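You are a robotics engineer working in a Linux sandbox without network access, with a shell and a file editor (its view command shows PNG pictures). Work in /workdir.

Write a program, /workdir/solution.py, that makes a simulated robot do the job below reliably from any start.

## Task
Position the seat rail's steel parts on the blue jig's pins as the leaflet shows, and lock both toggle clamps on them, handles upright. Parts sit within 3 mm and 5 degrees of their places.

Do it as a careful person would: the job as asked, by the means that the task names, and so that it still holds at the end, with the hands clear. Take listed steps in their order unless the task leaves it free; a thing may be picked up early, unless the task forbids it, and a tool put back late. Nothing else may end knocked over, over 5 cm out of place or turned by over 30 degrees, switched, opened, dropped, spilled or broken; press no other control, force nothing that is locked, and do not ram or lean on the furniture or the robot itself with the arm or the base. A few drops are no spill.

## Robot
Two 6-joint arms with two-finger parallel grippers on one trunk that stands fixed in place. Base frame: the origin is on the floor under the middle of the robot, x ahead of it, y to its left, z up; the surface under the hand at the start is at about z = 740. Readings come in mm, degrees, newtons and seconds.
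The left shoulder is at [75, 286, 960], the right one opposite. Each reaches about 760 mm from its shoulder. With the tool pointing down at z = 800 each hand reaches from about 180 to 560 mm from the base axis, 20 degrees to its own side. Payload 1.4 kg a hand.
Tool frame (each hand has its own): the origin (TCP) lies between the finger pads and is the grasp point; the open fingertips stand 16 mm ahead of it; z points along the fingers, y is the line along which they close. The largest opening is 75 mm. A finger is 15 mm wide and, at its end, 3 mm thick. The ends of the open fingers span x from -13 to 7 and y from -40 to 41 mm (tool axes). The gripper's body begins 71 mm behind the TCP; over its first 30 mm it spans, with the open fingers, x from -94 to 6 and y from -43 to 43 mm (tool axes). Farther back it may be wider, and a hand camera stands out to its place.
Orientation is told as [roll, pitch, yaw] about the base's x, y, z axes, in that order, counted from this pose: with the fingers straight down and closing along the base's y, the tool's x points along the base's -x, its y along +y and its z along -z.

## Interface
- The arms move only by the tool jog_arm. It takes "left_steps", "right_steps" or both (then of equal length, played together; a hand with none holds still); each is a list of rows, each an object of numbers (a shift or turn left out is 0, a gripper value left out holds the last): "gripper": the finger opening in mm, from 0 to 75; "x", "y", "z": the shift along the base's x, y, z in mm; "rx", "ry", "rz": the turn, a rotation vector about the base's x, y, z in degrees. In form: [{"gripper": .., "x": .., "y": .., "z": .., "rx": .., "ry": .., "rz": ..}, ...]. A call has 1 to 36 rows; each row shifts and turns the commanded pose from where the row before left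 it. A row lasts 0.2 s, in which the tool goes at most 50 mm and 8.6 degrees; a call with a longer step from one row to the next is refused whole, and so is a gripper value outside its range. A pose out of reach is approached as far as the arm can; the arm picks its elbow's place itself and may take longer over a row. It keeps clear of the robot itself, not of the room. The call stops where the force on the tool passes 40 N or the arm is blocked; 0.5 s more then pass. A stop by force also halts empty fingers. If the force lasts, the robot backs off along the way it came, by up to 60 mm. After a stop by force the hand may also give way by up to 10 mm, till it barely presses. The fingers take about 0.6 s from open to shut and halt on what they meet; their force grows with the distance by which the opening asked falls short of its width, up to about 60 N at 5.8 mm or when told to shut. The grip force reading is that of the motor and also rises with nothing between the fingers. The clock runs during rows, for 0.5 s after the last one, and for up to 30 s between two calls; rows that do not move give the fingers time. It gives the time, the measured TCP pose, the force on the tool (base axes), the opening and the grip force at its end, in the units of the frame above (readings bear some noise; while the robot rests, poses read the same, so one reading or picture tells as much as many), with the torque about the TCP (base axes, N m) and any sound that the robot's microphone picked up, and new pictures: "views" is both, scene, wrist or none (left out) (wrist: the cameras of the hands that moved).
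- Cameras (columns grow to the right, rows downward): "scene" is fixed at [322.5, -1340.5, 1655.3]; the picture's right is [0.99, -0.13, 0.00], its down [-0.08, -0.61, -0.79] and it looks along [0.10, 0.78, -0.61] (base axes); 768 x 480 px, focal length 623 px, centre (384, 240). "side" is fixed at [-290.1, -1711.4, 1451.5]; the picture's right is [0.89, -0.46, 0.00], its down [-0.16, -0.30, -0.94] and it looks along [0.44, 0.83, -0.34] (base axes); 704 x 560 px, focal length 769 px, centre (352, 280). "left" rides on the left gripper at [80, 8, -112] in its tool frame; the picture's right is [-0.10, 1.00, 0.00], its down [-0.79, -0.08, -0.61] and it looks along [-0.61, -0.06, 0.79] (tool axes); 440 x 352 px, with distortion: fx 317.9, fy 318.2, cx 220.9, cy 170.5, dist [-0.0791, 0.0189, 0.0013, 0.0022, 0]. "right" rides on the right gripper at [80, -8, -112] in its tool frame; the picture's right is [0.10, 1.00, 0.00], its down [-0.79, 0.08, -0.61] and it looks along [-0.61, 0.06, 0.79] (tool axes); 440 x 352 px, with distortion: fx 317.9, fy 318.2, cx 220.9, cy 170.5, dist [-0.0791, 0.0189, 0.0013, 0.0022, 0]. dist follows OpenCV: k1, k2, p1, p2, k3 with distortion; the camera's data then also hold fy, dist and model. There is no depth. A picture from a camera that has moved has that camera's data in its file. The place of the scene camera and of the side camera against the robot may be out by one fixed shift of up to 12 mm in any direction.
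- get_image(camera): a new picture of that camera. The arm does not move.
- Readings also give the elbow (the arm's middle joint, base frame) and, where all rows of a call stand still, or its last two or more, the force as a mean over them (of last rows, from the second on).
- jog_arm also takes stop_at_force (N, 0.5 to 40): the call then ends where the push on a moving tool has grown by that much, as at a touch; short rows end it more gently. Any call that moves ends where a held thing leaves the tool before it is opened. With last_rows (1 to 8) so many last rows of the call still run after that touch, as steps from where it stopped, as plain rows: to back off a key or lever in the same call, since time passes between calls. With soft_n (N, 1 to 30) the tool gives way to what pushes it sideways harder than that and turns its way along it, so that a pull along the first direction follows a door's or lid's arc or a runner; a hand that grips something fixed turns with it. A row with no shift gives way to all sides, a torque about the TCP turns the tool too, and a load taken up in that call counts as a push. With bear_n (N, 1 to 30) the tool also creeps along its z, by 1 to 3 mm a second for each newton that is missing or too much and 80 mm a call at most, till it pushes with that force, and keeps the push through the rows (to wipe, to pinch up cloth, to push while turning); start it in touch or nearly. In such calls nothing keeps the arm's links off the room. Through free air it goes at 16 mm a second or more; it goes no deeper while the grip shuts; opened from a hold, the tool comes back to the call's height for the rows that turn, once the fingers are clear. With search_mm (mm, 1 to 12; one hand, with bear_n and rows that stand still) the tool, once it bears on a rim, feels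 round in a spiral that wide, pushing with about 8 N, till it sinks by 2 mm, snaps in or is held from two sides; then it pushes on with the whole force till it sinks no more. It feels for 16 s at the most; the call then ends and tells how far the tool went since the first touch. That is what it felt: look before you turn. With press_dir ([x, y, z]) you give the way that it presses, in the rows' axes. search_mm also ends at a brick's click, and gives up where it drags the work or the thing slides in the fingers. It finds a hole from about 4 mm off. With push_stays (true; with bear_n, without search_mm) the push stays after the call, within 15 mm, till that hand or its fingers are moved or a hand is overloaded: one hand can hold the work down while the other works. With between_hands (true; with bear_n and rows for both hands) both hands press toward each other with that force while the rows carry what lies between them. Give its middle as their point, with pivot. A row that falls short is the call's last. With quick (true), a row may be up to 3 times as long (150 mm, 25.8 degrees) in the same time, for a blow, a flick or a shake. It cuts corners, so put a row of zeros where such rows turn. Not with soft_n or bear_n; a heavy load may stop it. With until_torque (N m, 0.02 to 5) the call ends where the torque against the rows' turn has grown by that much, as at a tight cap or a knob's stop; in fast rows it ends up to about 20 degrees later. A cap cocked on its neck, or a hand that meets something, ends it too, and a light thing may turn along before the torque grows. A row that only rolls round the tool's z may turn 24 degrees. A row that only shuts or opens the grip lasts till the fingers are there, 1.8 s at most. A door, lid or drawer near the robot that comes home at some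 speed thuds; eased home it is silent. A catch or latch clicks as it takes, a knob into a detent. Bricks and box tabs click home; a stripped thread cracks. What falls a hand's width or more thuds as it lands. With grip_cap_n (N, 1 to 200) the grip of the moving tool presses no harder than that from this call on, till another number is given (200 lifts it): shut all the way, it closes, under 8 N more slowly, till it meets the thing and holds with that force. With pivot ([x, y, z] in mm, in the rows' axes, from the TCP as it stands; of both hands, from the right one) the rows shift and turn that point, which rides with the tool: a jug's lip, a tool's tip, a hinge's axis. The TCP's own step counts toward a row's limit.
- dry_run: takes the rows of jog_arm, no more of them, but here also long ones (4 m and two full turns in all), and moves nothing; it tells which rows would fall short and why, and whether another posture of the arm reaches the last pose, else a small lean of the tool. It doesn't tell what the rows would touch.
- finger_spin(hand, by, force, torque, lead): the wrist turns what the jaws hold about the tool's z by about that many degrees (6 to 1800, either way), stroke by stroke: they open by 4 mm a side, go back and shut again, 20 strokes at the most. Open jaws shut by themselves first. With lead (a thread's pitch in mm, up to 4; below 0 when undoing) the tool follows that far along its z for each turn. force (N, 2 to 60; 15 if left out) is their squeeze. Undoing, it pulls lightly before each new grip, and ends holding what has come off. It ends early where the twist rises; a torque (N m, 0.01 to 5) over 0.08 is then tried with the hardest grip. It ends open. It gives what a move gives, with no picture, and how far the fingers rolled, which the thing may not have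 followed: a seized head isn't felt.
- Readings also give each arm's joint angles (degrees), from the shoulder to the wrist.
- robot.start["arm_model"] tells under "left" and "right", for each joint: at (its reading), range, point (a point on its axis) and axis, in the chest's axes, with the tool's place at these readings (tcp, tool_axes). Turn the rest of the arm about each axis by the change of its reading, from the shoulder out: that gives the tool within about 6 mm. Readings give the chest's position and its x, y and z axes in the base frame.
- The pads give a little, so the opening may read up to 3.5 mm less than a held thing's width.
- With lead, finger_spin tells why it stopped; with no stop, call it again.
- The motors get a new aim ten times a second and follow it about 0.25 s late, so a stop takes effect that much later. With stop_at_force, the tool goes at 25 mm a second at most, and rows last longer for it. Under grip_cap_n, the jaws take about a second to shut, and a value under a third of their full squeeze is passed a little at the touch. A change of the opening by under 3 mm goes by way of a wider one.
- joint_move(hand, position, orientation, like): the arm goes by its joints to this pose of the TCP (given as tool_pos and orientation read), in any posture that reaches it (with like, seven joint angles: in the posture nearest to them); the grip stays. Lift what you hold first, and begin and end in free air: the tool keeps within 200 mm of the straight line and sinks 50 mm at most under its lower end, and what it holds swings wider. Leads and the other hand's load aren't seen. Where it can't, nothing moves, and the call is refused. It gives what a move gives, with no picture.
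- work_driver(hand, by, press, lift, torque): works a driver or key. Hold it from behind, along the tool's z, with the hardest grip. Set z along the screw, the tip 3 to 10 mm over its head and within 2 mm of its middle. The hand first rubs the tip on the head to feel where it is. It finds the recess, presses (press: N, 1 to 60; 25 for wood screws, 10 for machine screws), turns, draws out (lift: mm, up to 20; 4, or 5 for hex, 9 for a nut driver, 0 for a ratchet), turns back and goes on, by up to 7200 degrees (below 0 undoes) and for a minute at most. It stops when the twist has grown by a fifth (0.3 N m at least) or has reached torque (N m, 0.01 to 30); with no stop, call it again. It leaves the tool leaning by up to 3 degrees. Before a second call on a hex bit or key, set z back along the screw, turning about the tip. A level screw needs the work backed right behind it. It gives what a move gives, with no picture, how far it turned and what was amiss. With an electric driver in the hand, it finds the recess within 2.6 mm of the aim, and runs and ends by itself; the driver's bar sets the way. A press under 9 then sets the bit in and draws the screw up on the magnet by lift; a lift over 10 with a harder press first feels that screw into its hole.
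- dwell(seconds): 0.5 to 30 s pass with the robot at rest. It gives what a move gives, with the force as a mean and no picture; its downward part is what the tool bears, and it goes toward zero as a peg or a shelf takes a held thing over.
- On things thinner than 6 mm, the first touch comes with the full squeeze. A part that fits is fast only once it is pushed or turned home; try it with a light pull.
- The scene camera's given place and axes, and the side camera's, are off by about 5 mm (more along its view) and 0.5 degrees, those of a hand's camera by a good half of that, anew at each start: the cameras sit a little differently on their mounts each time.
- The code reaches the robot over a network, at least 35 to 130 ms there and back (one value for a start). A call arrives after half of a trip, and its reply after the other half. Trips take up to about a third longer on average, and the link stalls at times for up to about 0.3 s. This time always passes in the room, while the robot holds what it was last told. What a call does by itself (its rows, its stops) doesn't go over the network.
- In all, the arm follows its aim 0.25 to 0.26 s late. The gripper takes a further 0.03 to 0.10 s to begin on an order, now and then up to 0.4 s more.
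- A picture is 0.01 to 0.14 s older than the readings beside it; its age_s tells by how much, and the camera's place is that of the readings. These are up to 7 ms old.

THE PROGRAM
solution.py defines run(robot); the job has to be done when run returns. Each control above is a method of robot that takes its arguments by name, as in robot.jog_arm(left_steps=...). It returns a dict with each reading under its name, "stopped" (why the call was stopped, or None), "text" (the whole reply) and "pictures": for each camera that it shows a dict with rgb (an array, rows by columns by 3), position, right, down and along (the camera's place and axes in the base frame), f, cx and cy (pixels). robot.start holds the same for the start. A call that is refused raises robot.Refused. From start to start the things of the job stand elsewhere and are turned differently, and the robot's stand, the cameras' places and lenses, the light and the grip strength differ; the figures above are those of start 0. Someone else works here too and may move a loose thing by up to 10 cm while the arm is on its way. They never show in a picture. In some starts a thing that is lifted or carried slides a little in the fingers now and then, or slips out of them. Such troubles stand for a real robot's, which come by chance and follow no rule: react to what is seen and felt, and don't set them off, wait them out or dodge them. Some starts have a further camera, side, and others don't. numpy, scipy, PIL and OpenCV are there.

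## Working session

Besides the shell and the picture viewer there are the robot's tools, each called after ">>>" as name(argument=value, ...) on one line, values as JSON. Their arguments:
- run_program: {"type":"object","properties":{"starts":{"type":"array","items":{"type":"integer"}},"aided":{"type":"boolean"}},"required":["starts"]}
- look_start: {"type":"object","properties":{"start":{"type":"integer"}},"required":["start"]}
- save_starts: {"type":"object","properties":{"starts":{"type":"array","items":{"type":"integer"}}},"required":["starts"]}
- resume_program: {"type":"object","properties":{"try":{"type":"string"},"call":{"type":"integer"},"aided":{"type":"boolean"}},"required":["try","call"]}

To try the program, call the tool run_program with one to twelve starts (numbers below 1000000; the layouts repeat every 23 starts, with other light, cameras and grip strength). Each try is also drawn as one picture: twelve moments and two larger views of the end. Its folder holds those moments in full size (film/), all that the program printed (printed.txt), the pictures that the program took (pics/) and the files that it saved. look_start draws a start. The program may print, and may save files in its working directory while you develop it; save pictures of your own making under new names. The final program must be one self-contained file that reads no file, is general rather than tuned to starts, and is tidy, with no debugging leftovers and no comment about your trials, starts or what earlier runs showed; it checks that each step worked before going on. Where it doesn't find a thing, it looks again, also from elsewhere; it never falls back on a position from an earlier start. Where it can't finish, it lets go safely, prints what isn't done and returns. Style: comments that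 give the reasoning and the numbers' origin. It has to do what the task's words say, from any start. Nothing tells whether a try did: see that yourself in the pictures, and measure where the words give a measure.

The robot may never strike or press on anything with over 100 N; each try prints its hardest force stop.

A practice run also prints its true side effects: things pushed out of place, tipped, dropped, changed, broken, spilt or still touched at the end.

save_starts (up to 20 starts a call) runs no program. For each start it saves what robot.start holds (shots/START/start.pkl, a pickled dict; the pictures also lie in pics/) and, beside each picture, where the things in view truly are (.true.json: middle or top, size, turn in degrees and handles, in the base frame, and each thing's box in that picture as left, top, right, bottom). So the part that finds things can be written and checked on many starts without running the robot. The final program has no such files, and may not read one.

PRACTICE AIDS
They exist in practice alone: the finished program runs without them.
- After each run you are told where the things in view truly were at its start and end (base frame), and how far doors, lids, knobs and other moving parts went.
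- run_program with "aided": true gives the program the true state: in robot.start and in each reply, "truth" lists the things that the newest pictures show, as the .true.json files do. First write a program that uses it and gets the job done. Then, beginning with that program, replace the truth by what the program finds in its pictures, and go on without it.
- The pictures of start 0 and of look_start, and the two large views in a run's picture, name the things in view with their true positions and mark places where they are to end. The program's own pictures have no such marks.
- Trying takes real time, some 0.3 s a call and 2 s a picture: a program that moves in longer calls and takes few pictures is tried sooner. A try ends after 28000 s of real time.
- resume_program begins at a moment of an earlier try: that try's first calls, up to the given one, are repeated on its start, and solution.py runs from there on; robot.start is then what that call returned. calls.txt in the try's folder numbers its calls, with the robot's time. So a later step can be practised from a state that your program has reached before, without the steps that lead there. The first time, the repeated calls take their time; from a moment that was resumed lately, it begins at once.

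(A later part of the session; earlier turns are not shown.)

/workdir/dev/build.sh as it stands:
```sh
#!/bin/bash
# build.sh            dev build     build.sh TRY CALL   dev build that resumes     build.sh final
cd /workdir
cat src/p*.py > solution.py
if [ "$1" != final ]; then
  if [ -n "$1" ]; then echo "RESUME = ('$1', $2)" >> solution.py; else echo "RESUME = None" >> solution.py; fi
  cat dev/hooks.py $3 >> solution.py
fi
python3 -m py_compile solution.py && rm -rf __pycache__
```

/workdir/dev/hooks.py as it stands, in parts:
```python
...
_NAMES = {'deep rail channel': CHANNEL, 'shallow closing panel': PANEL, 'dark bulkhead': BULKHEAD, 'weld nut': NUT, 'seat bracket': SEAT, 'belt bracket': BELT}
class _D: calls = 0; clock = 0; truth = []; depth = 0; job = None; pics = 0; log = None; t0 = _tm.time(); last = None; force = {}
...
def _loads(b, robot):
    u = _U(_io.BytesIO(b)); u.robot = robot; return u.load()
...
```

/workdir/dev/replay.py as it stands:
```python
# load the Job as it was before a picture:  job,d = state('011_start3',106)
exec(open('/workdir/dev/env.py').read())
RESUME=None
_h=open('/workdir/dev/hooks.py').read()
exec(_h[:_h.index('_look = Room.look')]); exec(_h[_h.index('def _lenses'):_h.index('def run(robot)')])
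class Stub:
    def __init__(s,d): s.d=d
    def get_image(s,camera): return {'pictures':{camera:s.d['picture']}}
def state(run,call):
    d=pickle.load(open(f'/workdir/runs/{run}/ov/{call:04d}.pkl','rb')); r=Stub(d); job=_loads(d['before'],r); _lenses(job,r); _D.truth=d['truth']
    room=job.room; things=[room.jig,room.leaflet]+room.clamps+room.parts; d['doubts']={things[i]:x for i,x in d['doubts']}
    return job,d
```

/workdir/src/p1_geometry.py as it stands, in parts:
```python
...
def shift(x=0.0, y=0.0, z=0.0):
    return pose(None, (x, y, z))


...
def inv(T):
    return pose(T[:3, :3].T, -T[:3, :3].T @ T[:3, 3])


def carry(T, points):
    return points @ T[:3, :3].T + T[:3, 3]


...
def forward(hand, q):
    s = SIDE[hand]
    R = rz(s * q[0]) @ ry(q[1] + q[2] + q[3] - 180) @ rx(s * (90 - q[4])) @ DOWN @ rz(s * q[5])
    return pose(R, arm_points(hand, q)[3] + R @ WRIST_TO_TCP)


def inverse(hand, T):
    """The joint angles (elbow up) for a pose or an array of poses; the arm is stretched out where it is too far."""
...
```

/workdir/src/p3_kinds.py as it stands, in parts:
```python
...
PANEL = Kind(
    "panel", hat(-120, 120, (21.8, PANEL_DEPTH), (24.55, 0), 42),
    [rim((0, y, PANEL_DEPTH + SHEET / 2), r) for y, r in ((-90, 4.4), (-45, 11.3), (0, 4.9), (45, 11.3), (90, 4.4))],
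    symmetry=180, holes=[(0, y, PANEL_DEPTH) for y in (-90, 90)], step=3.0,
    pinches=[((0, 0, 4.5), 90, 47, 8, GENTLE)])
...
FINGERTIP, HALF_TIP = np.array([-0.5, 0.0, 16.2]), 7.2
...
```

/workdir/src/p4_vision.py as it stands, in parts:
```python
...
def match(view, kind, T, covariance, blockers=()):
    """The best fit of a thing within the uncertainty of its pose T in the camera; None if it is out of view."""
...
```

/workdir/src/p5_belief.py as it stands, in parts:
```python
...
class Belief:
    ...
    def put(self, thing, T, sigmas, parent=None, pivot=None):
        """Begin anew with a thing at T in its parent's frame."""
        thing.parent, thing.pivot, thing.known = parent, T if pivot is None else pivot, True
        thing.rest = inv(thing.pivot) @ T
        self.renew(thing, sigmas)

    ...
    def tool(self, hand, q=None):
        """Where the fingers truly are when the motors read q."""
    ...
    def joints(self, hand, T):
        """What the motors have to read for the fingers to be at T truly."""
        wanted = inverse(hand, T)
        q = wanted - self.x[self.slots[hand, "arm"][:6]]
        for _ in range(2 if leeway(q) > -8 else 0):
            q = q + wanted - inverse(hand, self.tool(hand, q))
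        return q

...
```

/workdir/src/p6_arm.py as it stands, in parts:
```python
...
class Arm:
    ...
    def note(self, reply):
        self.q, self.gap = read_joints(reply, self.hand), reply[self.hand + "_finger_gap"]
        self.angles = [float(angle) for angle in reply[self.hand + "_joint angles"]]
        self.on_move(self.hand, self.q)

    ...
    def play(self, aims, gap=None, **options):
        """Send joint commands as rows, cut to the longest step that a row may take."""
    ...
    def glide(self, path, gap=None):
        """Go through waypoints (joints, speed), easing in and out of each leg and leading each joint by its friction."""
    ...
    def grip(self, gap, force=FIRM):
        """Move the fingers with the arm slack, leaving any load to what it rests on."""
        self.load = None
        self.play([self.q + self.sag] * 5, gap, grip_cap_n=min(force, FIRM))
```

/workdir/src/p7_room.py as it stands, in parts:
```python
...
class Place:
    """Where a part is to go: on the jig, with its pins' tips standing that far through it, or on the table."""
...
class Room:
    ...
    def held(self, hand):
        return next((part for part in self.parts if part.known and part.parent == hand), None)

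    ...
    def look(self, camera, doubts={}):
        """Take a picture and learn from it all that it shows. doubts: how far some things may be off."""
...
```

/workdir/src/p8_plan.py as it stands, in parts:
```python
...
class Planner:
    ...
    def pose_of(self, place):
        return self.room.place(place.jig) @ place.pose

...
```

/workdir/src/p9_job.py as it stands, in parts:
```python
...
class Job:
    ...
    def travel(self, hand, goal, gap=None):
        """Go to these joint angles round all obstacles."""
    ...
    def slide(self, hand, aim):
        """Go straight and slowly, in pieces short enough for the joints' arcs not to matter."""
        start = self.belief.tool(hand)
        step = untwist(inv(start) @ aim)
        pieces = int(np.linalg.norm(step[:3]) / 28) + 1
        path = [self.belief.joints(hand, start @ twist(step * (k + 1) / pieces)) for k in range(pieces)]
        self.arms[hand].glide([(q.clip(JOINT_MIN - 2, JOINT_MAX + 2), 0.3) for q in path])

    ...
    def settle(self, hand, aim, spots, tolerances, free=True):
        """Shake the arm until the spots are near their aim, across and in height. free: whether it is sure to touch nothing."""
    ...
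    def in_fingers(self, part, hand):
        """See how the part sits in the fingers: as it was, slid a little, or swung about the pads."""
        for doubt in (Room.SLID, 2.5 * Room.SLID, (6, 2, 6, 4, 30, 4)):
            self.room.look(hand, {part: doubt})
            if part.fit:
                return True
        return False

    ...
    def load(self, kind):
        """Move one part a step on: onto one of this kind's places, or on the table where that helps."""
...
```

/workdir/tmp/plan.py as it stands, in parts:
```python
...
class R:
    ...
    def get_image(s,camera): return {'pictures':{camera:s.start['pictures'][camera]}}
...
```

View /workdir/runs/027_start10/film.png

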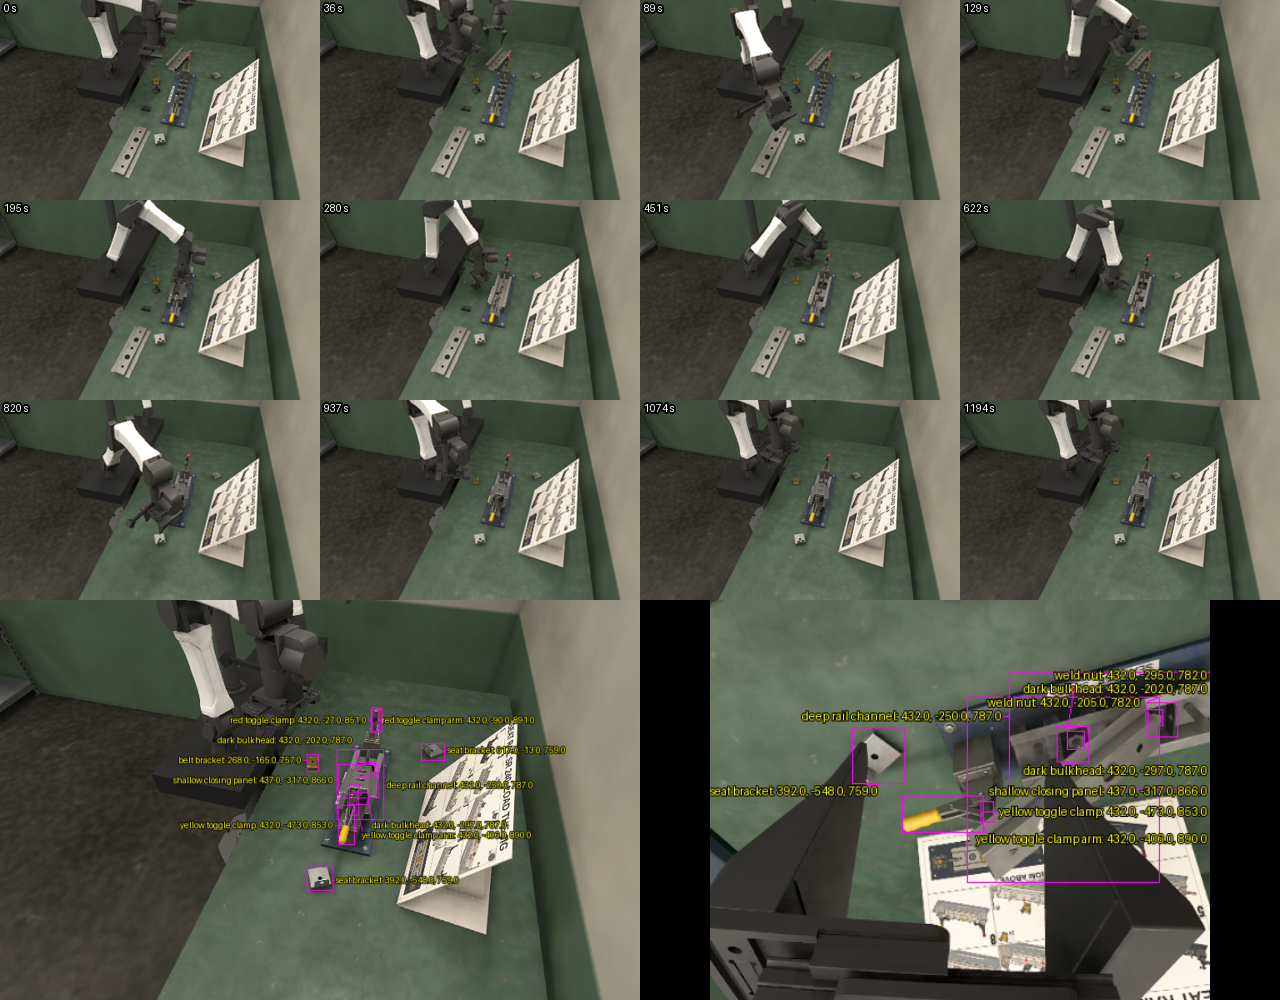

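```bash
cd /workdir && cat tmp/x1.py tmp/x2.py | head -70; tail -5 runs/027_start26/calls.txt; sed -n 200,207p runs/027_start26/calls.txt | cut -c1-200; grep -h "grip 0 cap 23" runs/027_*/dev.txt; for r in runs/027_*; do echo $r; grep -A14 "grip 0 cap 23" $r/dev.txt | grep -E "panel\*|travel" | cut -c1-170; done
```

```text
def experiment(job, robot):
    room, belief = job.room, job.belief; hand='right'; arm=job.arms[hand]
    part=next(p for p in room.parts if p.kind is PANEL); grip=part.tried[-1][1]
    room.look(hand)
    def tr():
        t=robot.get_image(camera='scene')['truth']; t=t['things'] if isinstance(t,dict) else t
        return [(x['centre'][2],x['tilt']) for x in t if 'panel' in x['name']]
    for cap,off in ((4,0),(8,0),(32,0),(40,0),(12,15),(20,15),(28,15),(12,28),(20,28),(28,28)):
        aim=lambda h: room.place(part)@shift(y=off,z=h)@grip.coming
        try:
            job.slide(hand,aim(35))
            for k in range(2): arm.home_in(belief.joints(hand,aim(35)))
            job.slide(hand,aim(12))
            for k in range(1): arm.nudge(belief.joints(hand,aim(0)),shake=True)
            z0=carry(belief.tool(hand),FINGERTIP)[2]-740
            r=robot.jog_arm(right_steps=[{'gripper':0},{},{}],grip_cap_n=cap); print(cap,off,'z %.1f'%z0,'gap',r['right_finger_gap'],r['right_gripper_force'],end=' | ')
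            arm.load=PANEL.weight,np.array([0,0,10.])
            job.slide(hand,shift(z=25)@belief.tool(hand)); print('lifted',arm.gap,_D.last['right_gripper_force'],tr(),end=' | ')
            for k in range(2): arm.nudge(arm.q,shake=True)
            print('shaken',arm.gap,tr(),end=' | ')
            robot.jog_arm(right_steps=[{'z':45},{},{},{'z':-45},{},{},{'z':45},{'z':-45},{},{}]); print('jerked',_D.last['stopped'],_D.last['right_finger_gap'],tr())
            job.slide(hand,aim(1))
        except Setback as e: print('SLIP',arm.gap,str(e)[:20])
        arm.grip(61); print('   open',arm.gap,end=' '); job.slide(hand,aim(35))
def experiment(job, robot):
    room, belief = job.room, job.belief; hand='right'; arm=job.arms[hand]
    part=next(p for p in room.parts if p.kind is NUT and p.tried); grip=part.tried[-1][1]
    room.look(hand)
    aim=lambda h: room.place(part)@shift(z=h)@grip.coming
    sp=Space(room,hand,skip=[part])
    def say(): print('  ',[l for l in _D.last['text'].split('\n') if not l.startswith(('left_','right_','chest','clock'))])
    job.travel(hand,belief.joints(hand,aim(35)),33); say()
    for h in (35,12,0):
        job.slide(hand,aim(h)); say(); print(h,arm.q,sp.gaps(arm.q,hand_balls(33)))
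    arm.nudge(belief.joints(hand,aim(0)),shake=True); say()
    for d in ({'z':-20},{'x':-20},{'x':-50},{'z':100},{'y':30},{'y':-30},{'x':-30,'z':50}):
        print(d,robot.dry_run(right_steps=[d])['text'])
    r=robot.dry_run(right_steps=[{'x':-10}]*6); print(r)
950 3110.2 s jog_arm
951 3110.2 s get_image
952 3117.7 s jog_arm
953 3117.7 s get_image
954 3125.8 s jog_arm
200 622.2 s jog_arm
201 623.8 s jog_arm
202 627.0 s jog_arm
203 627.0 s get_image
204 636.2 s jog_arm
205 639.1 s jog_arm
206 639.9 s joint_move
207 643.4 s jog_arm
[ 242    776s]   grip 0 cap 23 -> 48.4 19.5N (1 calls, cpu 0.0)
[ 236    733s]   grip 0 cap 23 -> 48.6 19.3N (1 calls, cpu 0.0)
[ 316    980s]   grip 0 cap 23 -> 48.4 19.5N (1 calls, cpu 0.0)
[ 239    742s]   grip 0 cap 23 -> 47.9 19.3N (1 calls, cpu 0.0)
[ 317    975s]   grip 0 cap 23 -> 49.3 20.4N (1 calls, cpu 0.0)
[ 201    624s]   grip 0 cap 23 -> 47.8 22.4N (1 calls, cpu 0.0)
[ 274    846s]   grip 0 cap 23 -> 48.6 21.1N (1 calls, cpu 0.0)
[ 296    902s]   grip 0 cap 23 -> 48.7 20.2N (1 calls, cpu 0.0)
[ 253    799s]   grip 0 cap 23 -> 48.3 20.5N (1 calls, cpu 0.0)
[ 211    683s]   grip 0 cap 23 -> 48.2 21.8N (1 calls, cpu 0.0)
[ 236    758s]   grip 0 cap 23 -> 48.3 18.8N (1 calls, cpu 0.0)
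runs/027_start10
[ 244    780s]   look right: panel* q0.65 sh0.5 s4 e[-2.8  2.8  0.4] 0d tilt3/0 (1 calls, cpu 0.7)
[ 246    789s]   travel SETBACK stopped in row 31 (right hand): the held thing left the tool; the commanded pose is now the measured one
[ 247    797s]   travel right [ 334.7 -365.1  992.2] q[ -3.   2. 101.  76.  94. -87.] off[-0.2 -0.3  0.1  0.2 -0.2 -0.2] legs[60] (1 calls, cpu 0.1)
[ 249    805s]   travel right [ 374.  -200.1  928.1] q[ 24.   2. 117.  41. 116.  50.] off[-0.2 -0.2  0.4 -0.1 -0.2 -0.1] legs[44] (1 calls, cpu 0.0)
[ 251    810s]   travel right [ 502.1 -226.4  908.7] q[ 10.  42.  62.  76. 109.  94.] off[-0.1 -0.3  0.4 -0.1 -0.2 -0.2] legs[40] (1 calls, cpu 0.1)
runs/027_start15
[ 238    736s]   look right: panel* q0.62 sh0.5 s1 e[-3.  -3.3  0. ] -0d tilt1/0 (1 calls, cpu 0.7)
[ 241    756s]   travel right [ 479.9 -205.4  869.8] q[ 19.  38.  79.  59.  90. -71.] off[-0.2 -0.2  0.  -0.1 -0.1 -0.2] legs[18, 60, 8, 15, 18] (3 calls, cpu 2.1)
[ 242    756s]   look right: panel* q0.64 sh0.5 s0 e[-1.1 -4.9 -0.8] -0d tilt0/1 (1 calls, cpu 0.7)
[ 246    764s]   look right: panel* q0.62 sh0.5 s0 e[-0.7 -5.4 -1.4] -0d tilt0/1 (1 calls, cpu 0.6)
runs/027_start18
[ 318    984s]   look right: panel* q0.64 sh0.5 s1 e[-1.2 -7.6  0.3] -1d tilt1/0 (1 calls, cpu 0.5)
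[ 320    997s]   travel right [ 538.4 -103.7  865.6] q[ 19.  57.  45.  75.  89. 107.] off[ 0.1  0.7 -0.5  0.2  0.3  0.1] legs[32, 11, 10, 20] (2 calls, cpu 1.0)
[ 321    997s]   look right: panel* q0.67 sh0.5 s5 e[ 3.2 -8.1  0. ] -0d tilt1/1 (1 calls, cpu 0.6)
[ 328   1020s]   look right: jig q0.98 sh0.0 s1; panel* q0.65 sh0.5 s2 e[ 1.8 -7.5 -0.4] -0d tilt1/1 (1 calls, cpu 1.0)
runs/027_start19
[ 241    745s]   look right: panel* q0.63 sh0.5 s2 e[-3.5  6.9 -0.1] 1d tilt2/0 (1 calls, cpu 0.7)
[ 243    760s]   travel right [ 480.1 -141.   873.2] q[ 27.  42.  71.  61.  92. -66.] off[ 0.2 -0.1 -0.5 -0.1  0.   0. ] legs[16, 14, 13, 14, 15] (2 calls, cpu 1.6)
[ 244    760s]   look right: panel* q0.60 sh0.5 s4 e[-3.1  7.9  0.6] 0d tilt1/2 (1 calls, cpu 1.0)
[ 248    769s]   look right: panel* q0.58 sh0.5 s1 e[-3.8  8.9 -0.1] 0d tilt0/2 (1 calls, cpu 0.6)
[ 320    987s]   travel right [ 499.  -490.7  800.8] q[-22.  51.  72.  49. 112.  75.] off[ 0.  -0.4  0.2 -0.  -0.3 -0.2] legs[15, 8] (1 calls, cpu 0.8)
runs/027_start26
[ 203    627s]   look right: panel* q0.67 sh0.5 s5 e[ 5.7 -0.7 -1. ] 1d tilt3/0 (1 calls, cpu 0.5)
[ 206    640s]   travel SETBACK stopped in row 12 (right hand): the held thing left the tool; the commanded pose is now the measured one
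[ 207    643s]   travel right [ 392.4 -276.   971.3] q[ 26.  13. 101.  70. 118. -72.] off[-0.2  0.1 -0.1  0.  -0.6 -0.1] legs[60] (1 calls, cpu 0.0)
[ 209    652s]   travel right [ 353.2 -326.8  964. ] q[  5.  21.  89.  82. 101. -29.] off[-0.1  0.1 -0.7  0.4 -0.2 -0.1] legs[60] (1 calls, cpu 0.0)
[ 211    660s]   travel right [ 255.8 -305.4  996. ] q[ -5. -12. 112.  76.  91.  17.] off[ 0.  -0.2 -0.1  0.2 -0.1  0.1] legs[60] (1 calls, cpu 0.1)
runs/027_start28
[ 276    849s]   look right: panel* q0.60 sh0.5 s0 e[ 1.8 -5.5 -0.8] -0d tilt1/0 (1 calls, cpu 0.5)
[ 277    854s]   travel right [ 291.8 -126.1  796.5] q[ 35.  29. 114.  39.  90.  16.] off[ 0.1 -0.3  0.4 -0.   0.   0.1] legs[16] (1 calls, cpu 0.1)
[ 278    854s]   look right: jig q0.76 sh0.0 s1; panel* q0.64 sh0.5 s2 e[ 2.4 -5.8  0.3] -0d tilt0/1 (1 calls, cpu 0.7)
[ 285    874s]   travel right [ 279.9 -128.1  868.3] q[ 36.  18. 111.  53.  90.  17.] off[-0.2  0.1 -0.3 -0.1 -0.1 -0.1] legs[14] (1 calls, cpu 0.0)
[ 298    905s]   look left: jig q0.72 sh0.0 s0; panel* q0.57 sh0.5 s0 e[ 2.1 -5.3 -0.1] 0d tilt1/0 (1 calls, cpu 0.4)
[ 300    919s]   travel left [435.3 193.  870.2] q[ 23.  29.  93.  54.  92. -68.] off[ 0.2 -0.2 -0.1  0.1  0.   0.3] legs[17, 20, 25, 13] (2 calls, cpu 1.9)
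[ 301    919s]   look left: panel* q0.72 sh0.5 s14 e[ 4.4 -5.7 -0.9] -0d tilt0/1 (1 calls, cpu 0.7)
[ 305    928s]   look left: panel* q0.66 sh0.5 s6 e[ 3.9 -7.  -0.5] -0d tilt0/1 (1 calls, cpu 0.6)
runs/027_start7
[ 255    802s]   look right: panel* q0.62 sh0.5 s0 e[-5.2 -7.7 -0.3] -1d tilt1/0 (1 calls, cpu 0.4)
[ 258    818s]   travel right [ 527.9 -207.3  868.2] q[ 17.  52.  54.  71.  89. -72.] off[ 0.  -0.2  0.8 -0.7 -0.   0. ] legs[34, 29, 11, 18] (3 calls, cpu 1.2)
[ 259    818s]   look right: panel* q0.64 sh0.4 s0 e[-3.2 -7.  -0.7] -0d tilt0/0 (1 calls, cpu 1.1)
[ 263    827s]   look right: jig q0.91 sh0.0 s3; panel* q0.64 sh0.5 s0 e[-2.2 -7.  -0.2] -0d tilt0/1 (1 calls, cpu 0.7)
runs/027_start8
[ 213    686s]   look right: jig q0.85 sh0.0 s1; panel* q0.67 sh0.5 s1 e[-17.5   0.4  -0.6] -0d tilt1/0 (1 calls, cpu 0.8)
[ 217    705s]   travel right [281.4 -54.6 799. ] q[ 48.  33. 105.  39.  91.   5.] off[ 0.  -0.2 -0.4 -0.1  0.2  0.1] legs[34, 11, 18] (4 calls, cpu 4.9)
[ 218    705s]   look right: jig q0.76 sh0.0 s2; panel* q0.65 sh0.5 s2 e[-16.2   0.7  -0.3] 0d tilt1/1 (1 calls, cpu 0.6)
[ 225    726s]   travel right [266.1 -67.1 868.4] q[ 48.  23. 103.  51.  92.   6.] off[-0.  -0.1 -0.  -0.1 -0.   0.3] legs[15] (1 calls, cpu 0.0)
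[ 238    761s]   look left: panel* q0.65 sh0.5 s1 e[-16.   -1.8   1.2] -0d tilt1/0 (1 calls, cpu 0.6)
[ 240    774s]   travel left [466.5  50.5 870.6] q[ 35.  63.  35.  81.  89. -52.] off[-0.   0.4 -1.   0.6 -0.2 -0. ] legs[8, 17, 19, 14] (2 calls, cpu 2.8)
[ 241    774s]   look left: panel* q0.67 sh0.5 s2 e[-14.   -1.8   0.8] 0d tilt0/1 (1 calls, cpu 0.6)
[ 247    793s]   look left: panel* q0.65 sh0.5 s1 e[-15.3  -0.7   0.3] -0d tilt1/1 (1 calls, cpu 0.6)
```

```bash
cd /workdir && cat > tmp/x3.py <<'EOF'
def experiment(job, robot):
    room, belief = job.room, job.belief; hand='right'; arm=job.arms[hand]
    part=room.held(hand); job.in_fingers(part,hand)
    def tr(tag):
        t=robot.get_image(camera='scene')['truth']; t=t['things'] if isinstance(t,dict) else t
        x=[x for x in t if 'panel' in x['name']]
        T=belief.tool(hand); r=_D.last
        print(f"{tag} t{_D.clock:.0f} gap {arm.gap} F{r['right_gripper_force']}",*[(carry(inv(T),np.array(x['centre'])),x['tilt']) for x in x], 'z%.0f'%T[2,3], 'tooltilt%.0f'%math.degrees(math.acos(-T[2,2])))
    tr('start')
    try:
        for k in range(4):
            arm.note(robot.dwell(seconds=5)); tr('dwell')
        q0=arm.q.copy()
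        for sp in (0.7,0.7):
            arm.glide([(q0+(0,0,0,0,0,-15),sp),(q0,sp)]); tr('roll')
        up=inverse(hand,shift(z=170)@forward(hand,q0)); arm.glide([(up,0.7)]); tr('up')
        for k in range(2):
            arm.glide([(up+(0,0,0,0,0,-100),0.7)]); tr('roll'); arm.glide([(up,0.7)]); tr('roll')
        for d in ((0,0,0,15,0,0),(0,0,0,-15,0,0),(0,0,0,0,15,0),(0,0,0,0,-15,0),(25,0,0,0,0,0)):
            arm.glide([(up+d,0.7)]); tr(str(d))
        arm.glide([(up,0.7)]); tr('back')
    except Setback as e: print('SLIP',arm.gap,str(e)[:30]); tr('after')
EOF
dev/build.sh 027_start26 203 tmp/x3.py
```

```text
(no output)
```

>>> resume_program(try="027_start26", call=202, aided=true)

```text
start 26: the program crashed; ended at 627 s after 2 calls; force stops 0; side effects: rail panel is still touched; picture: runs/028_start26/film.png
truly, at the start (base frame, mm): deep rail channel middle [313.0, 16.0, 753.0], turned -91.0 degrees; shallow closing panel middle [319.0, -491.0, 748.0], turned -91.0 degrees; dark bulkhead middle [376.0, -215.0, 751.0], turned -139.0 degrees; weld nut middle [285.0, -310.0, 745.0], turned -166.0 degrees; seat bracket middle [596.0, 82.0, 759.0], turned 61.0 degrees; dark bulkhead middle [266.0, -196.0, 751.0], turned 35.0 degrees; weld nut middle [400.0, 31.0, 745.0], turned -17.0 degrees; seat bracket middle [460.0, -486.0, 759.0], turned -63.0 degrees; belt bracket middle [355.0, -324.0, 757.0], turned -69.0 degrees; yellow toggle clamp arm middle [482.0, -359.0, 891.0], turned to 88.0 degrees (shut -3.0, open 91.0); red toggle clamp arm middle [482.0, -40.0, 891.0], turned to 88.0 degrees (shut -3.0, open 91.0); red toggle clamp middle [482.0, 23.0, 851.0], turned to 88.0 degrees (shut 0.0, open 88.0); yellow toggle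 clamp middle [482.0, -423.0, 851.0], turned to 88.0 degrees (shut 0.0, open 88.0); leaflet middle [717.0, -317.0, 873.0], turned -93.0 degrees
truly, at the end (base frame, mm): deep rail channel middle [482.0, -200.0, 787.0], turned -90.0 degrees; shallow closing panel middle [322.0, -493.0, 782.0], turned -91.0 degrees; dark bulkhead middle [482.0, -247.0, 787.0], turned -90.0 degrees; weld nut middle [482.0, -155.0, 782.0], turned 90.0 degrees; seat bracket middle [596.0, 82.0, 759.0], turned 61.0 degrees; dark bulkhead middle [482.0, -152.0, 787.0], turned 90.0 degrees; weld nut middle [482.0, -245.0, 782.0], turned 152.0 degrees; seat bracket middle [460.0, -486.0, 759.0], turned -63.0 degrees; belt bracket middle [355.0, -324.0, 757.0], turned -69.0 degrees; yellow toggle clamp middle [482.0, -423.0, 851.0], turned to 88.0 degrees (shut 0.0, open 88.0); yellow toggle clamp arm middle [482.0, -359.0, 891.0], turned to 88.0 degrees (shut -3.0, open 91.0); leaflet middle [717.0, -317.0, 873.0], turned -93.0 degrees
truly, parts that move: yellow toggle clamp arm turns from -3 (shut) to 91 (open) degrees: 88 at the start, 88 to 88 on the way, 88 at the end; red toggle clamp arm turns from -3 (shut) to 91 (open) degrees: 88 at the start, 88 to 88 on the way, 88 at the end; red toggle clamp turns from 0 (shut) to 88 (open) degrees: 88 at the start, 88 to 88 on the way, 88 at the end; yellow toggle clamp turns from 0 (shut) to 88 (open) degrees: 88 at the start, 88 to 88 on the way, 88 at the end
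Traceback (most recent call last):
  File "solution.py", line 2066, in run
    if 'experiment' in globals(): _D.job = job; return experiment(job, robot)
                                                       ~~~~~~~~~~^^^^^^^^^^^^
  File "solution.py", line 2082, in experiment
    tr('start')
    ~~^^^^^^^^^
  File "solution.py", line 2081, in tr
    print(f"{tag} t{_D.clock:.0f} gap {arm.gap} F{r['right_gripper_force']}",*[(carry(inv(T),np.array(x['centre'])),x['tilt']) for x in x], 'z%.0f'%T[2,3], 'tooltilt%.0f'%math.degrees(math.acos(-T[2,2])))
                                                  ~^^^^^^^^^^^^^^^^^^^^^^^
KeyError: 'right_gripper_force'
```

```bash
cd /workdir && sed -i "s/    def tr(tag):/    def tr(tag):\n        F=getattr(tr,'F',0) if 'right_gripper_force' not in _D.last else _D.last['right_gripper_force']/; s/F{r\['right_gripper_force'\]}/F{F}/" tmp/x3.py && dev/build.sh 027_start26 203 tmp/x3.py
```

```text
(no output)
```

>>> resume_program(try="027_start26", call=202, aided=true)

```text
start 26: the program ran to its end; ended at 704 s after 36 calls; force stops 0; side effects: rail panel is still touched; picture: runs/029_start26/film.png
truly, at the start (base frame, mm): deep rail channel middle [313.0, 16.0, 753.0], turned -91.0 degrees; shallow closing panel middle [319.0, -491.0, 748.0], turned -91.0 degrees; dark bulkhead middle [376.0, -215.0, 751.0], turned -139.0 degrees; weld nut middle [285.0, -310.0, 745.0], turned -166.0 degrees; seat bracket middle [596.0, 82.0, 759.0], turned 61.0 degrees; dark bulkhead middle [266.0, -196.0, 751.0], turned 35.0 degrees; weld nut middle [400.0, 31.0, 745.0], turned -17.0 degrees; seat bracket middle [460.0, -486.0, 759.0], turned -63.0 degrees; belt bracket middle [355.0, -324.0, 757.0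], turned -69.0 degrees; yellow toggle clamp arm middle [482.0, -359.0, 891.0], turned to 88.0 degrees (shut -3.0, open 91.0); red toggle clamp arm middle [482.0, -40.0, 891.0], turned to 88.0 degrees (shut -3.0, open 91.0); red toggle clamp middle [482.0, 23.0, 851.0], turned to 88.0 degrees (shut 0.0, open 88.0); yellow toggle clamp middle [482.0, -423.0, 851.0], turned to 88.0 degrees (shut 0.0, open 88.0); leaflet middle [717.0, -317.0, 873.0], turned -93.0 degrees
truly, at the end (base frame, mm): deep rail channel middle [482.0, -200.0, 787.0], turned -90.0 degrees; shallow closing panel middle [323.0, -497.0, 951.0], turned -90.0 degrees; weld nut middle [482.0, -155.0, 782.0], turned 90.0 degrees; seat bracket middle [596.0, 82.0, 759.0], turned 61.0 degrees; dark bulkhead middle [482.0, -152.0, 787.0], turned 90.0 degrees; seat bracket middle [460.0, -486.0, 759.0], turned -63.0 degrees; belt bracket middle [355.0, -324.0, 757.0], turned -69.0 degrees; yellow toggle clamp middle [482.0, -423.0, 851.0], turned to 88.0 degrees (shut 0.0, open 88.0); yellow toggle clamp arm middle [482.0, -359.0, 891.0], turned to 88.0 degrees (shut -3.0, open 91.0)
truly, parts that move: yellow toggle clamp arm turns from -3 (shut) to 91 (open) degrees: 88 at the start, 88 to 88 on the way, 88 at the end; red toggle clamp arm turns from -3 (shut) to 91 (open) degrees: 88 at the start, 88 to 88 on the way, 88 at the end; red toggle clamp turns from 0 (shut) to 88 (open) degrees: 88 at the start, 88 to 88 on the way, 88 at the end; yellow toggle clamp turns from 0 (shut) to 88 (open) degrees: 88 at the start, 88 to 88 on the way, 88 at the end
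start t0 gap 47.8 F0 (array([-0.4, -6.3, 18.9]), 1) z797 tooltilt0
dwell t632 gap 45.9 F21.7 (array([-0.4, -6.5, 19.3]), 1) z797 tooltilt0
dwell t638 gap 45.9 F21.4 (array([-0.3, -6.7, 18.4]), 1) z797 tooltilt0
dwell t644 gap 45.9 F21.9 (array([-0.3, -5.7, 18.3]), 1) z797 tooltilt0
dwell t649 gap 45.9 F22.5 (array([-0.5, -5.8, 18.4]), 1) z797 tooltilt0
roll t653 gap 45.9 F22.0 (array([-0.3, -6. , 18.5]), 1) z798 tooltilt0
roll t657 gap 45.9 F21.7 (array([-0.7, -6.2, 18.6]), 1) z798 tooltilt0
up t661 gap 45.9 F21.6 (array([ 1.4, -5.1, 19.7]), 1) z969 tooltilt1
roll t667 gap 45.9 F21.8 (array([ 5.1,  3.2, 18.9]), 2) z971 tooltilt1
roll t673 gap 45.9 F21.8 (array([ 0.2, -6.6, 19.8]), 1) z969 tooltilt0
roll t680 gap 45.9 F22.1 (array([ 5.6,  2.8, 18.7]), 1) z969 tooltilt1
roll t686 gap 45.9 F21.6 (array([ 0.7, -6.2, 19.4]), 1) z968 tooltilt0
(0, 0, 0, 15, 0, 0) t688 gap 45.9 F21.8 (array([ 0.7, -4.7, 20.7]), 15) z983 tooltilt14
(0, 0, 0, -15, 0, 0) t692 gap 45.9 F21.5 (array([ 0.8, -5.9, 18.9]), 14) z970 tooltilt15
(0, 0, 0, 0, 15, 0) t694 gap 45.9 F22.1 (array([ 1.3, -6.3, 20.2]), 15) z966 tooltilt15
(0, 0, 0, 0, -15, 0) t698 gap 45.9 F21.6 (array([ 0.3, -5.4, 18.8]), 13) z982 tooltilt14
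(25, 0, 0, 0, 0, 0) t701 gap 45.9 F21.6 (array([ 1.9, -4.5, 19.2]), 1) z969 tooltilt1
back t704 gap 45.9 F21.6 (array([ 0. , -6.8, 19.3]), 1) z970 tooltilt1
```

```bash
cd /workdir && cat > tmp/x4.py <<'EOF'
def experiment(job, robot):
    room, belief = job.room, job.belief; hand='right'; arm=job.arms[hand]
    part=room.held(hand)
    def tr(tag):
        r=robot.get_image(camera='scene'); t=r['truth']; t=t['things'] if isinstance(t,dict) else t
        x=[x for x in t if 'panel' in x['name']]
        T=belief.tool(hand)
        print(f"{tag} t{_D.clock:.1f} gap {arm.gap}",*[(carry(inv(T),np.array(x['centre'])),x['tilt']) for x in x], 'z%.0f'%T[2,3], 'tooltilt%.0f'%math.degrees(math.acos(-T[2,2])))
    print(robot.start['clock'],robot.start['right_finger_gap'],robot.start['right_gripper_force'])
    tr('start')
    try:
        for k in range(6):
            arm.note(robot.dwell(seconds=0.5)); tr('dwell')
        place=Place(room.places[PANEL][0].pose,room.jig,0)
        held=inv(belief.tool(hand))@room.place(part)
        goals=[belief.joints(hand,shift(z=50)@job.planner.pose_of(place)@t@inv(held)) for t in PANEL.turns]
        goal=max(goals,key=leeway); print(arm.q,goal)
        q0=arm.q.copy()
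        gl=arm.glide
        def glide(path,gap=None):
            for leg in path:
                gl([leg],gap); tr(f'leg {leg[0]} {leg[1]:.2f}')
        arm.glide=glide
        for k in range(2):
            job.travel(hand,goal); job.travel(hand,q0)
    except Setback as e: print('SLIP',arm.gap,str(e)[:30]); tr('after')
EOF
dev/build.sh 027_start26 203 tmp/x4.py
```

```text
(no output)
```

>>> resume_program(try="027_start26", call=202, aided=true)

```text
start 26: the program ran to its end; ended at 690 s after 36 calls; force stops 0; side effects: none; picture: runs/030_start26/film.png
truly, at the start (base frame, mm): deep rail channel middle [313.0, 16.0, 753.0], turned -91.0 degrees; shallow closing panel middle [319.0, -491.0, 748.0], turned -91.0 degrees; dark bulkhead middle [376.0, -215.0, 751.0], turned -139.0 degrees; weld nut middle [285.0, -310.0, 745.0], turned -166.0 degrees; seat bracket middle [596.0, 82.0, 759.0], turned 61.0 degrees; dark bulkhead middle [266.0, -196.0, 751.0], turned 35.0 degrees; weld nut middle [400.0, 31.0, 745.0], turned -17.0 degrees; seat bracket middle [460.0, -486.0, 759.0], turned -63.0 degrees; belt bracket middle [355.0, -324.0, 757.0], turned -69.0 degrees; yellow toggle clamp arm middle [482.0, -359.0, 891.0], turned to 88.0 degrees (shut -3.0, open 91.0); red toggle clamp arm middle [482.0, -40.0, 891.0], turned to 88.0 degrees (shut -3.0, open 91.0); red toggle clamp middle [482.0, 23.0, 851.0], turned to 88.0 degrees (shut 0.0, open 88.0); yellow toggle clamp middle [482.0, -423.0, 851.0], turned to 88.0 degrees (shut 0.0, open 88.0); leaflet middle [717.0, -317.0, 873.0], turned -93.0 degrees
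truly, at the end (base frame, mm): deep rail channel middle [482.0, -200.0, 787.0], turned -90.0 degrees; shallow closing panel middle [601.0, -285.0, 748.0], turned 86.0 degrees; dark bulkhead middle [482.0, -247.0, 787.0], turned -90.0 degrees; weld nut middle [482.0, -155.0, 782.0], turned 90.0 degrees; seat bracket middle [596.0, 82.0, 759.0], turned 61.0 degrees; dark bulkhead middle [482.0, -152.0, 787.0], turned 90.0 degrees; weld nut middle [482.0, -245.0, 782.0], turned 152.0 degrees; seat bracket middle [460.0, -486.0, 759.0], turned -63.0 degrees; belt bracket middle [355.0, -324.0, 757.0], turned -69.0 degrees; yellow toggle clamp arm middle [482.0, -358.0, 890.0], turned to 86.2 degrees (shut -3.0, open 91.0); red toggle clamp arm middle [482.0, -40.0, 891.0], turned to 88.0 degrees (shut -3.0, open 91.0); yellow toggle clamp middle [482.0, -423.0, 852.0], turned to 86.9 degrees (shut 0.0, open 88.0); red toggle clamp middle [482.0, 23.0, 851.0], turned to 88.0 degrees (shut 0.0, open 88.0); leaflet middle [770.0, -323.0, 873.0], turned -93.0 degrees
truly, parts that move: yellow toggle clamp arm turns from -3 (shut) to 91 (open) degrees: 88 at the start, 86.2 to 88 on the way, 86.2 at the end; red toggle clamp arm turns from -3 (shut) to 91 (open) degrees: 88 at the start, 88 to 88 on the way, 88 at the end; red toggle clamp turns from 0 (shut) to 88 (open) degrees: 88 at the start, 88 to 88 on the way, 88 at the end; yellow toggle clamp turns from 0 (shut) to 88 (open) degrees: 88 at the start, 86.9 to 88 on the way, 86.9 at the end
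625.7 47.7 21.7
start t0.0 gap 47.8 (array([ 0.1, -6.6, 14.9]), 0) z797 tooltilt0
dwell t626.8 gap 47.7 (array([ 0.4, -6.8, 15. ]), 0) z797 tooltilt0
dwell t627.9 gap 47.7 (array([ 0.4, -6.8, 15. ]), 0) z797 tooltilt0
dwell t629.0 gap 47.7 (array([ 0.4, -6.8, 15. ]), 0) z797 tooltilt0
dwell t630.1 gap 47.7 (array([ 0.2, -6.9, 15. ]), 0) z797 tooltilt0
dwell t631.2 gap 47.7 (array([ 0.2, -6.9, 15. ]), 0) z797 tooltilt0
dwell t632.3 gap 47.7 (array([ 0.2, -6.9, 15.1]), 0) z797 tooltilt0
[-43.6  27.9 113.6  34.4  92.1  48.9] [ 19.8  38.8  76.9  60.6  90.9 -68.2]
leg [ -8.   20.7  75.7  72.8  90.3 -35.9] 0.48 t643.8 gap 47.7 (array([ 4.1,  3.3, 14.9]), 7) z995 tooltilt7
leg [ 18.1  29.6  79.9  63.4  90.6 -43. ] 0.70 t647.2 gap 47.7 (array([ 2. ,  4.6, 15.7]), 3) z923 tooltilt4
leg [ 19.8  38.8  76.9  60.6  90.9 -68.2] 0.58 t650.6 gap 47.7 (array([ 0.2,  5.1, 15.8]), 1) z874 tooltilt0
leg [ 17.7  37.   68.2  49.1 100.8 -81.9] 0.70 t656.8 gap 47.7 (array([ 0.3,  6. , 14.5]), 23) z951 tooltilt24
leg [ 15.1  25.9  68.5  76.4  90.5 -34.3] 0.61 t661.4 gap 47.7 (array([ 3.1,  4.1, 15.1]), 5) z994 tooltilt5
leg [-11.1  13.9  88.1  64.5  90.1 -37.5] 0.70 t664.8 gap 47.7 (array([ 5.5,  3.1, 14.7]), 9) z981 tooltilt10
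leg [-43.6  27.9 113.6  34.4  92.1  48.9] 0.50 t674.6 gap 47.7 (array([-0. , -7.6, 15.2]), 1) z798 tooltilt1
leg [-33.1  15.   94.6  64.3  91.8  30.1] 0.70 t679.5 gap 47.7 (array([ 3.3, -5.3, 15.3]), 3) z951 tooltilt3
leg [ 11.6  11.2  89.   65.3  90.  -59.8] 0.70 t687.3 gap 47.7 (array([ 0.7,  5.4, 15.6]), 10) z993 tooltilt11
SLIP 13.8 stopped in row 8 (right hand):
after t690.3 gap 13.8 (array([ 33.5, -13.5, 250.1]), 180) z980 tooltilt19
```

```bash
cd /workdir && cat > tmp/h2.py <<'EOF'
exec(open('/workdir/dev/replay.py').read())
import re
for run in sys.argv[1:]:
    calls=[int(m.group(1)) for l in open(f'/workdir/runs/{run}/dev.txt') if (m:=re.match(r'\[ *(\d+).* look .*\* q',l))]
    out=[];last=-99
    for call in calls:
        try: d=pickle.load(open(f'/workdir/runs/{run}/ov/{call:04d}.pkl','rb')); job=_loads(d['before'],None)
        except Exception as e: continue
        room=job.room; h=d['camera']; p=room.held(h)
        if not p: continue
        c=[t for t in d['truth'] if _NAMES.get(t['name']) is p.kind]
        if not c: continue
        T=job.belief.tool(h); t=min(c,key=lambda t: np.linalg.norm(T[:3,3]-t['centre']))
        nominal=carry(T@inv(p.grip.pose),p.kind.body.middle)[2]
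        if call-last>14: out.append(' '+p.kind.name[:2]+':')
        last=call; out.append(f"{nominal-t['centre'][2]:.0f}"+(f"/{t['tilt']}" if t['tilt']>4 else '')+',')
    print(run,''.join(out),flush=True)
EOF
(OMP_NUM_THREADS=1 python3 tmp/h2.py $(cd runs; ls -d 027_*) > tmp/o1 2>&1 & OMP_NUM_THREADS=1 python3 tmp/h2.py $(cd runs; ls -d 019_* 017_* 016_*) > tmp/o2 2>&1; wait); cat tmp/o1 tmp/o2
```

```text
027_start10  ch:-0,-2,-2, bu:-1,-1,-1, bu:-0,1,1, nu:1,-0, nu:0,-0,-1, nu:0,-0, nu:0,0,0, pa:0,
027_start15  ch:-0,-0,-1, bu:-1,-0,-1, bu:-4,-4,-5, nu:-1,-1, nu:1,1,1, nu:0,0, nu:1,1,2, pa:0,-0,-1, se:1,1,1, se:1,-0,-1, be:0,0,-0,
027_start18  ch:1,1,1,0,0,1,3,1,1,4,3,3,5,4, ch:0,-1,-0,-0,-1,-1, bu:-1,-3,-1, bu:1,1, bu:3,2,1, nu:-0,-1,-2, nu:0,3/11,-0,-0, pa:0,1,-0, se:2,1,0,5,1,0, se:0,1, se:1,1,1, be:2,2,1,
027_start19  ch:1,1,1, bu:2,0,1,0,1,0, bu:0,0, bu:0,0,0, nu:1,1,1, nu:1,1,2, pa:2,1,2, se:-1,-3, se:-0,-1,-1, se:4,8, se:-2,-2,-4, be:1,-0,1,
027_start26  ch:-1,-1,-0, bu:0,0,-1, bu:-1,-0,-0, nu:1,1,1, nu:-1,-1, nu:0,1,-0, pa:1, be:2,2/5,
027_start28  ch:0,-1,-1, bu:-0,-0,-1, bu:-1,-1, bu:1,0,0, nu:-0,0,-1, nu:1,1, nu:1,1, nu:-0,-0,-1, pa:-0,0, pa:-0,-1,-0, se:-1,-1,-1, se:1,-1,-0, be:-0,-0,-0,
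027_start7  ch:2,2,2, bu:-0,-1,-0, bu:1,-1, bu:-2,-3,-2, nu:2,1,0, nu:-2,-1, nu:-0,-0,-1, pa:1,1,1, se:-2,-3,-4, se:2,2,0, be:-1,-2,-3,
027_start8  ch:-1,-0,-0, bu:-0,-0,0, bu:-2/8,-2, bu:1,-1,0, nu:1,1,1, nu:1,1,1, pa:1,0, pa:2,2,1, se:-1,-0,-2, se:-2,-2, se:-0,-1,-2, be:-0,-1, be:1,2,1,
Traceback (most recent call last):
  File "/workdir/tmp/h2.py", line 4, in <module>
    calls=[int(m.group(1)) for l in open(f'/workdir/runs/{run}/dev.txt') if (m:=re.match(r'\[ *(\d+).* look .*\* q',l))]
                                    ~~~~^^^^^^^^^^^^^^^^^^^^^^^^^^^^^^^^
FileNotFoundError: [Errno 2] No such file or directory: '/workdir/runs/016_start2/dev.txt'
```

View /workdir/runs/030_start26/film.png

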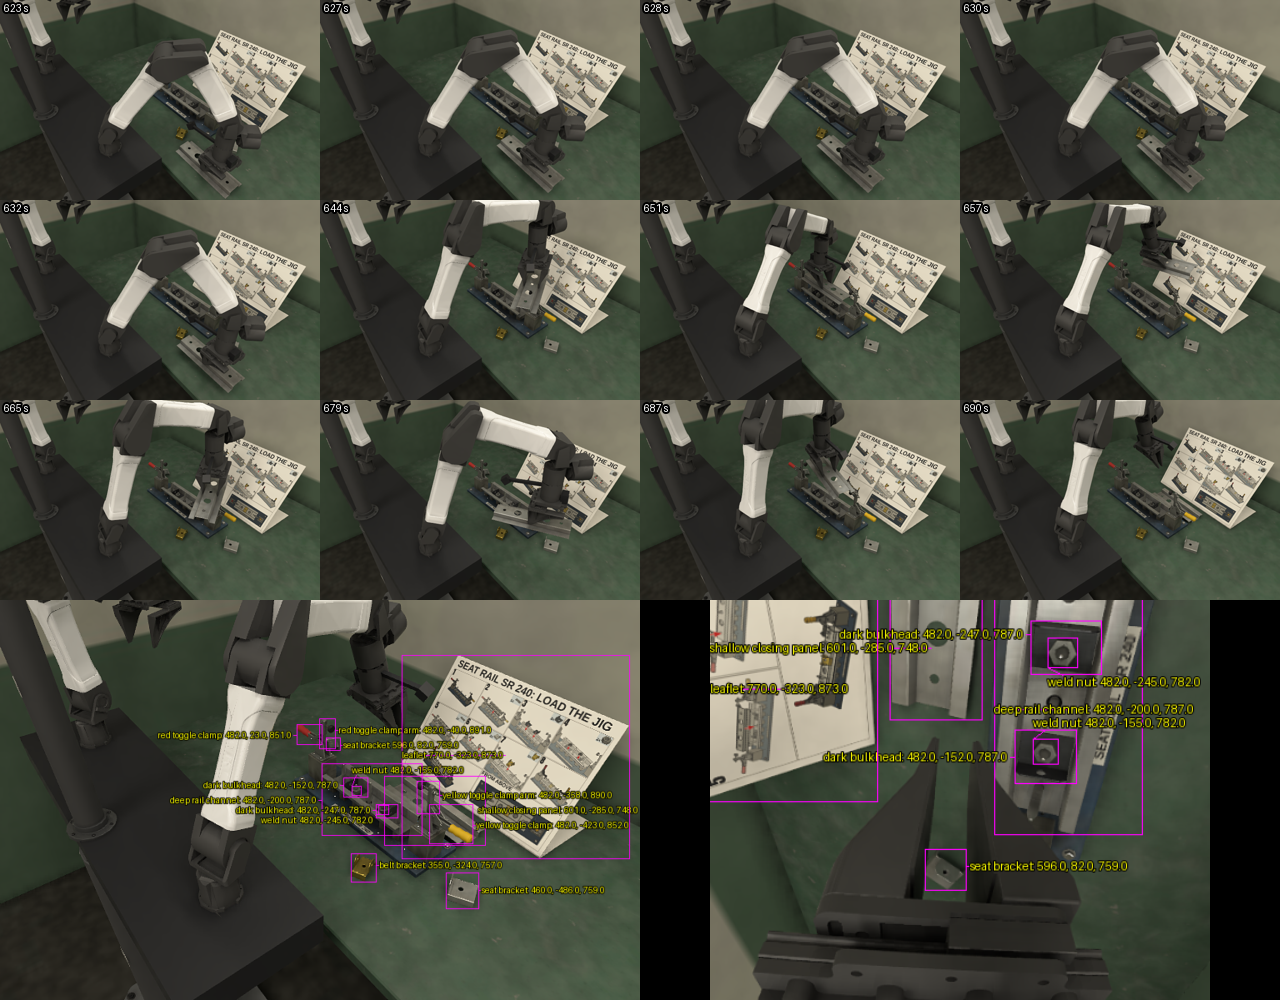

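```bash
cd /workdir && cat > tmp/x5.py <<'EOF'
def experiment(job, robot):
    room, belief = job.room, job.belief; hand='right'; arm=job.arms[hand]
    part=room.held(hand); grip=part.grip; home=part.origin.pose
    def repick(cap):
        arm.grip(61); belief.put(part,home,PANEL.spread)
        job.slide(hand,shift(z=90)@home@grip.pose); room.look(hand); room.look(hand)
        aim=lambda h: shift(z=h)@room.place(part)@grip.pose
        job.slide(hand,aim(35)); job.settle(hand,aim(35),FINGERTIP[None],(2,3)); job.slide(hand,aim(12)); job.settle(hand,aim(0),FINGERTIP[None],(2,1.5),free=False)
        arm.grip(0,cap); arm.load=PANEL.weight,np.array([0,0,10.]); job.slide(hand,shift(z=22)@belief.tool(hand))
        print('\nrepicked',cap,arm.gap,end=': ')
    def attempt(f,cap=23):
        try: f()
        except Setback as e: print('SLIP',arm.gap,end=' ')
        repick(cap)
    def rest():
        print('rest',end=' ')
        for k in range(8): arm.note(robot.dwell(seconds=15)); print(arm.gap,end=' ')
    def ramp(caps):
        for c in caps:
            arm.play([arm.aim]*6,None,grip_cap_n=float(c)); print(f"{c}:{_D.last['right_gripper_force']}N/{arm.gap}",end=' ')
            if arm.gap<40: break
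    def shuttle():
        print('shuttle',end=' '); T=belief.tool(hand)
        for k in range(16):
            arm.glide([(belief.joints(hand,shift(0,d,0)@T),0.7) for d in (-70,0)]); print(arm.gap,end=' ')
    attempt(rest); attempt(lambda: ramp((18,15,12,10,8,7,6,5,4,3,2,1))); attempt(lambda: ramp((28,33,38,43,48,53,58,200)))
    attempt(shuttle,200); attempt(shuttle,12); attempt(shuttle,200); attempt(rest)
EOF
dev/build.sh 027_start26 203 tmp/x5.py
```

```text
(no output)
```

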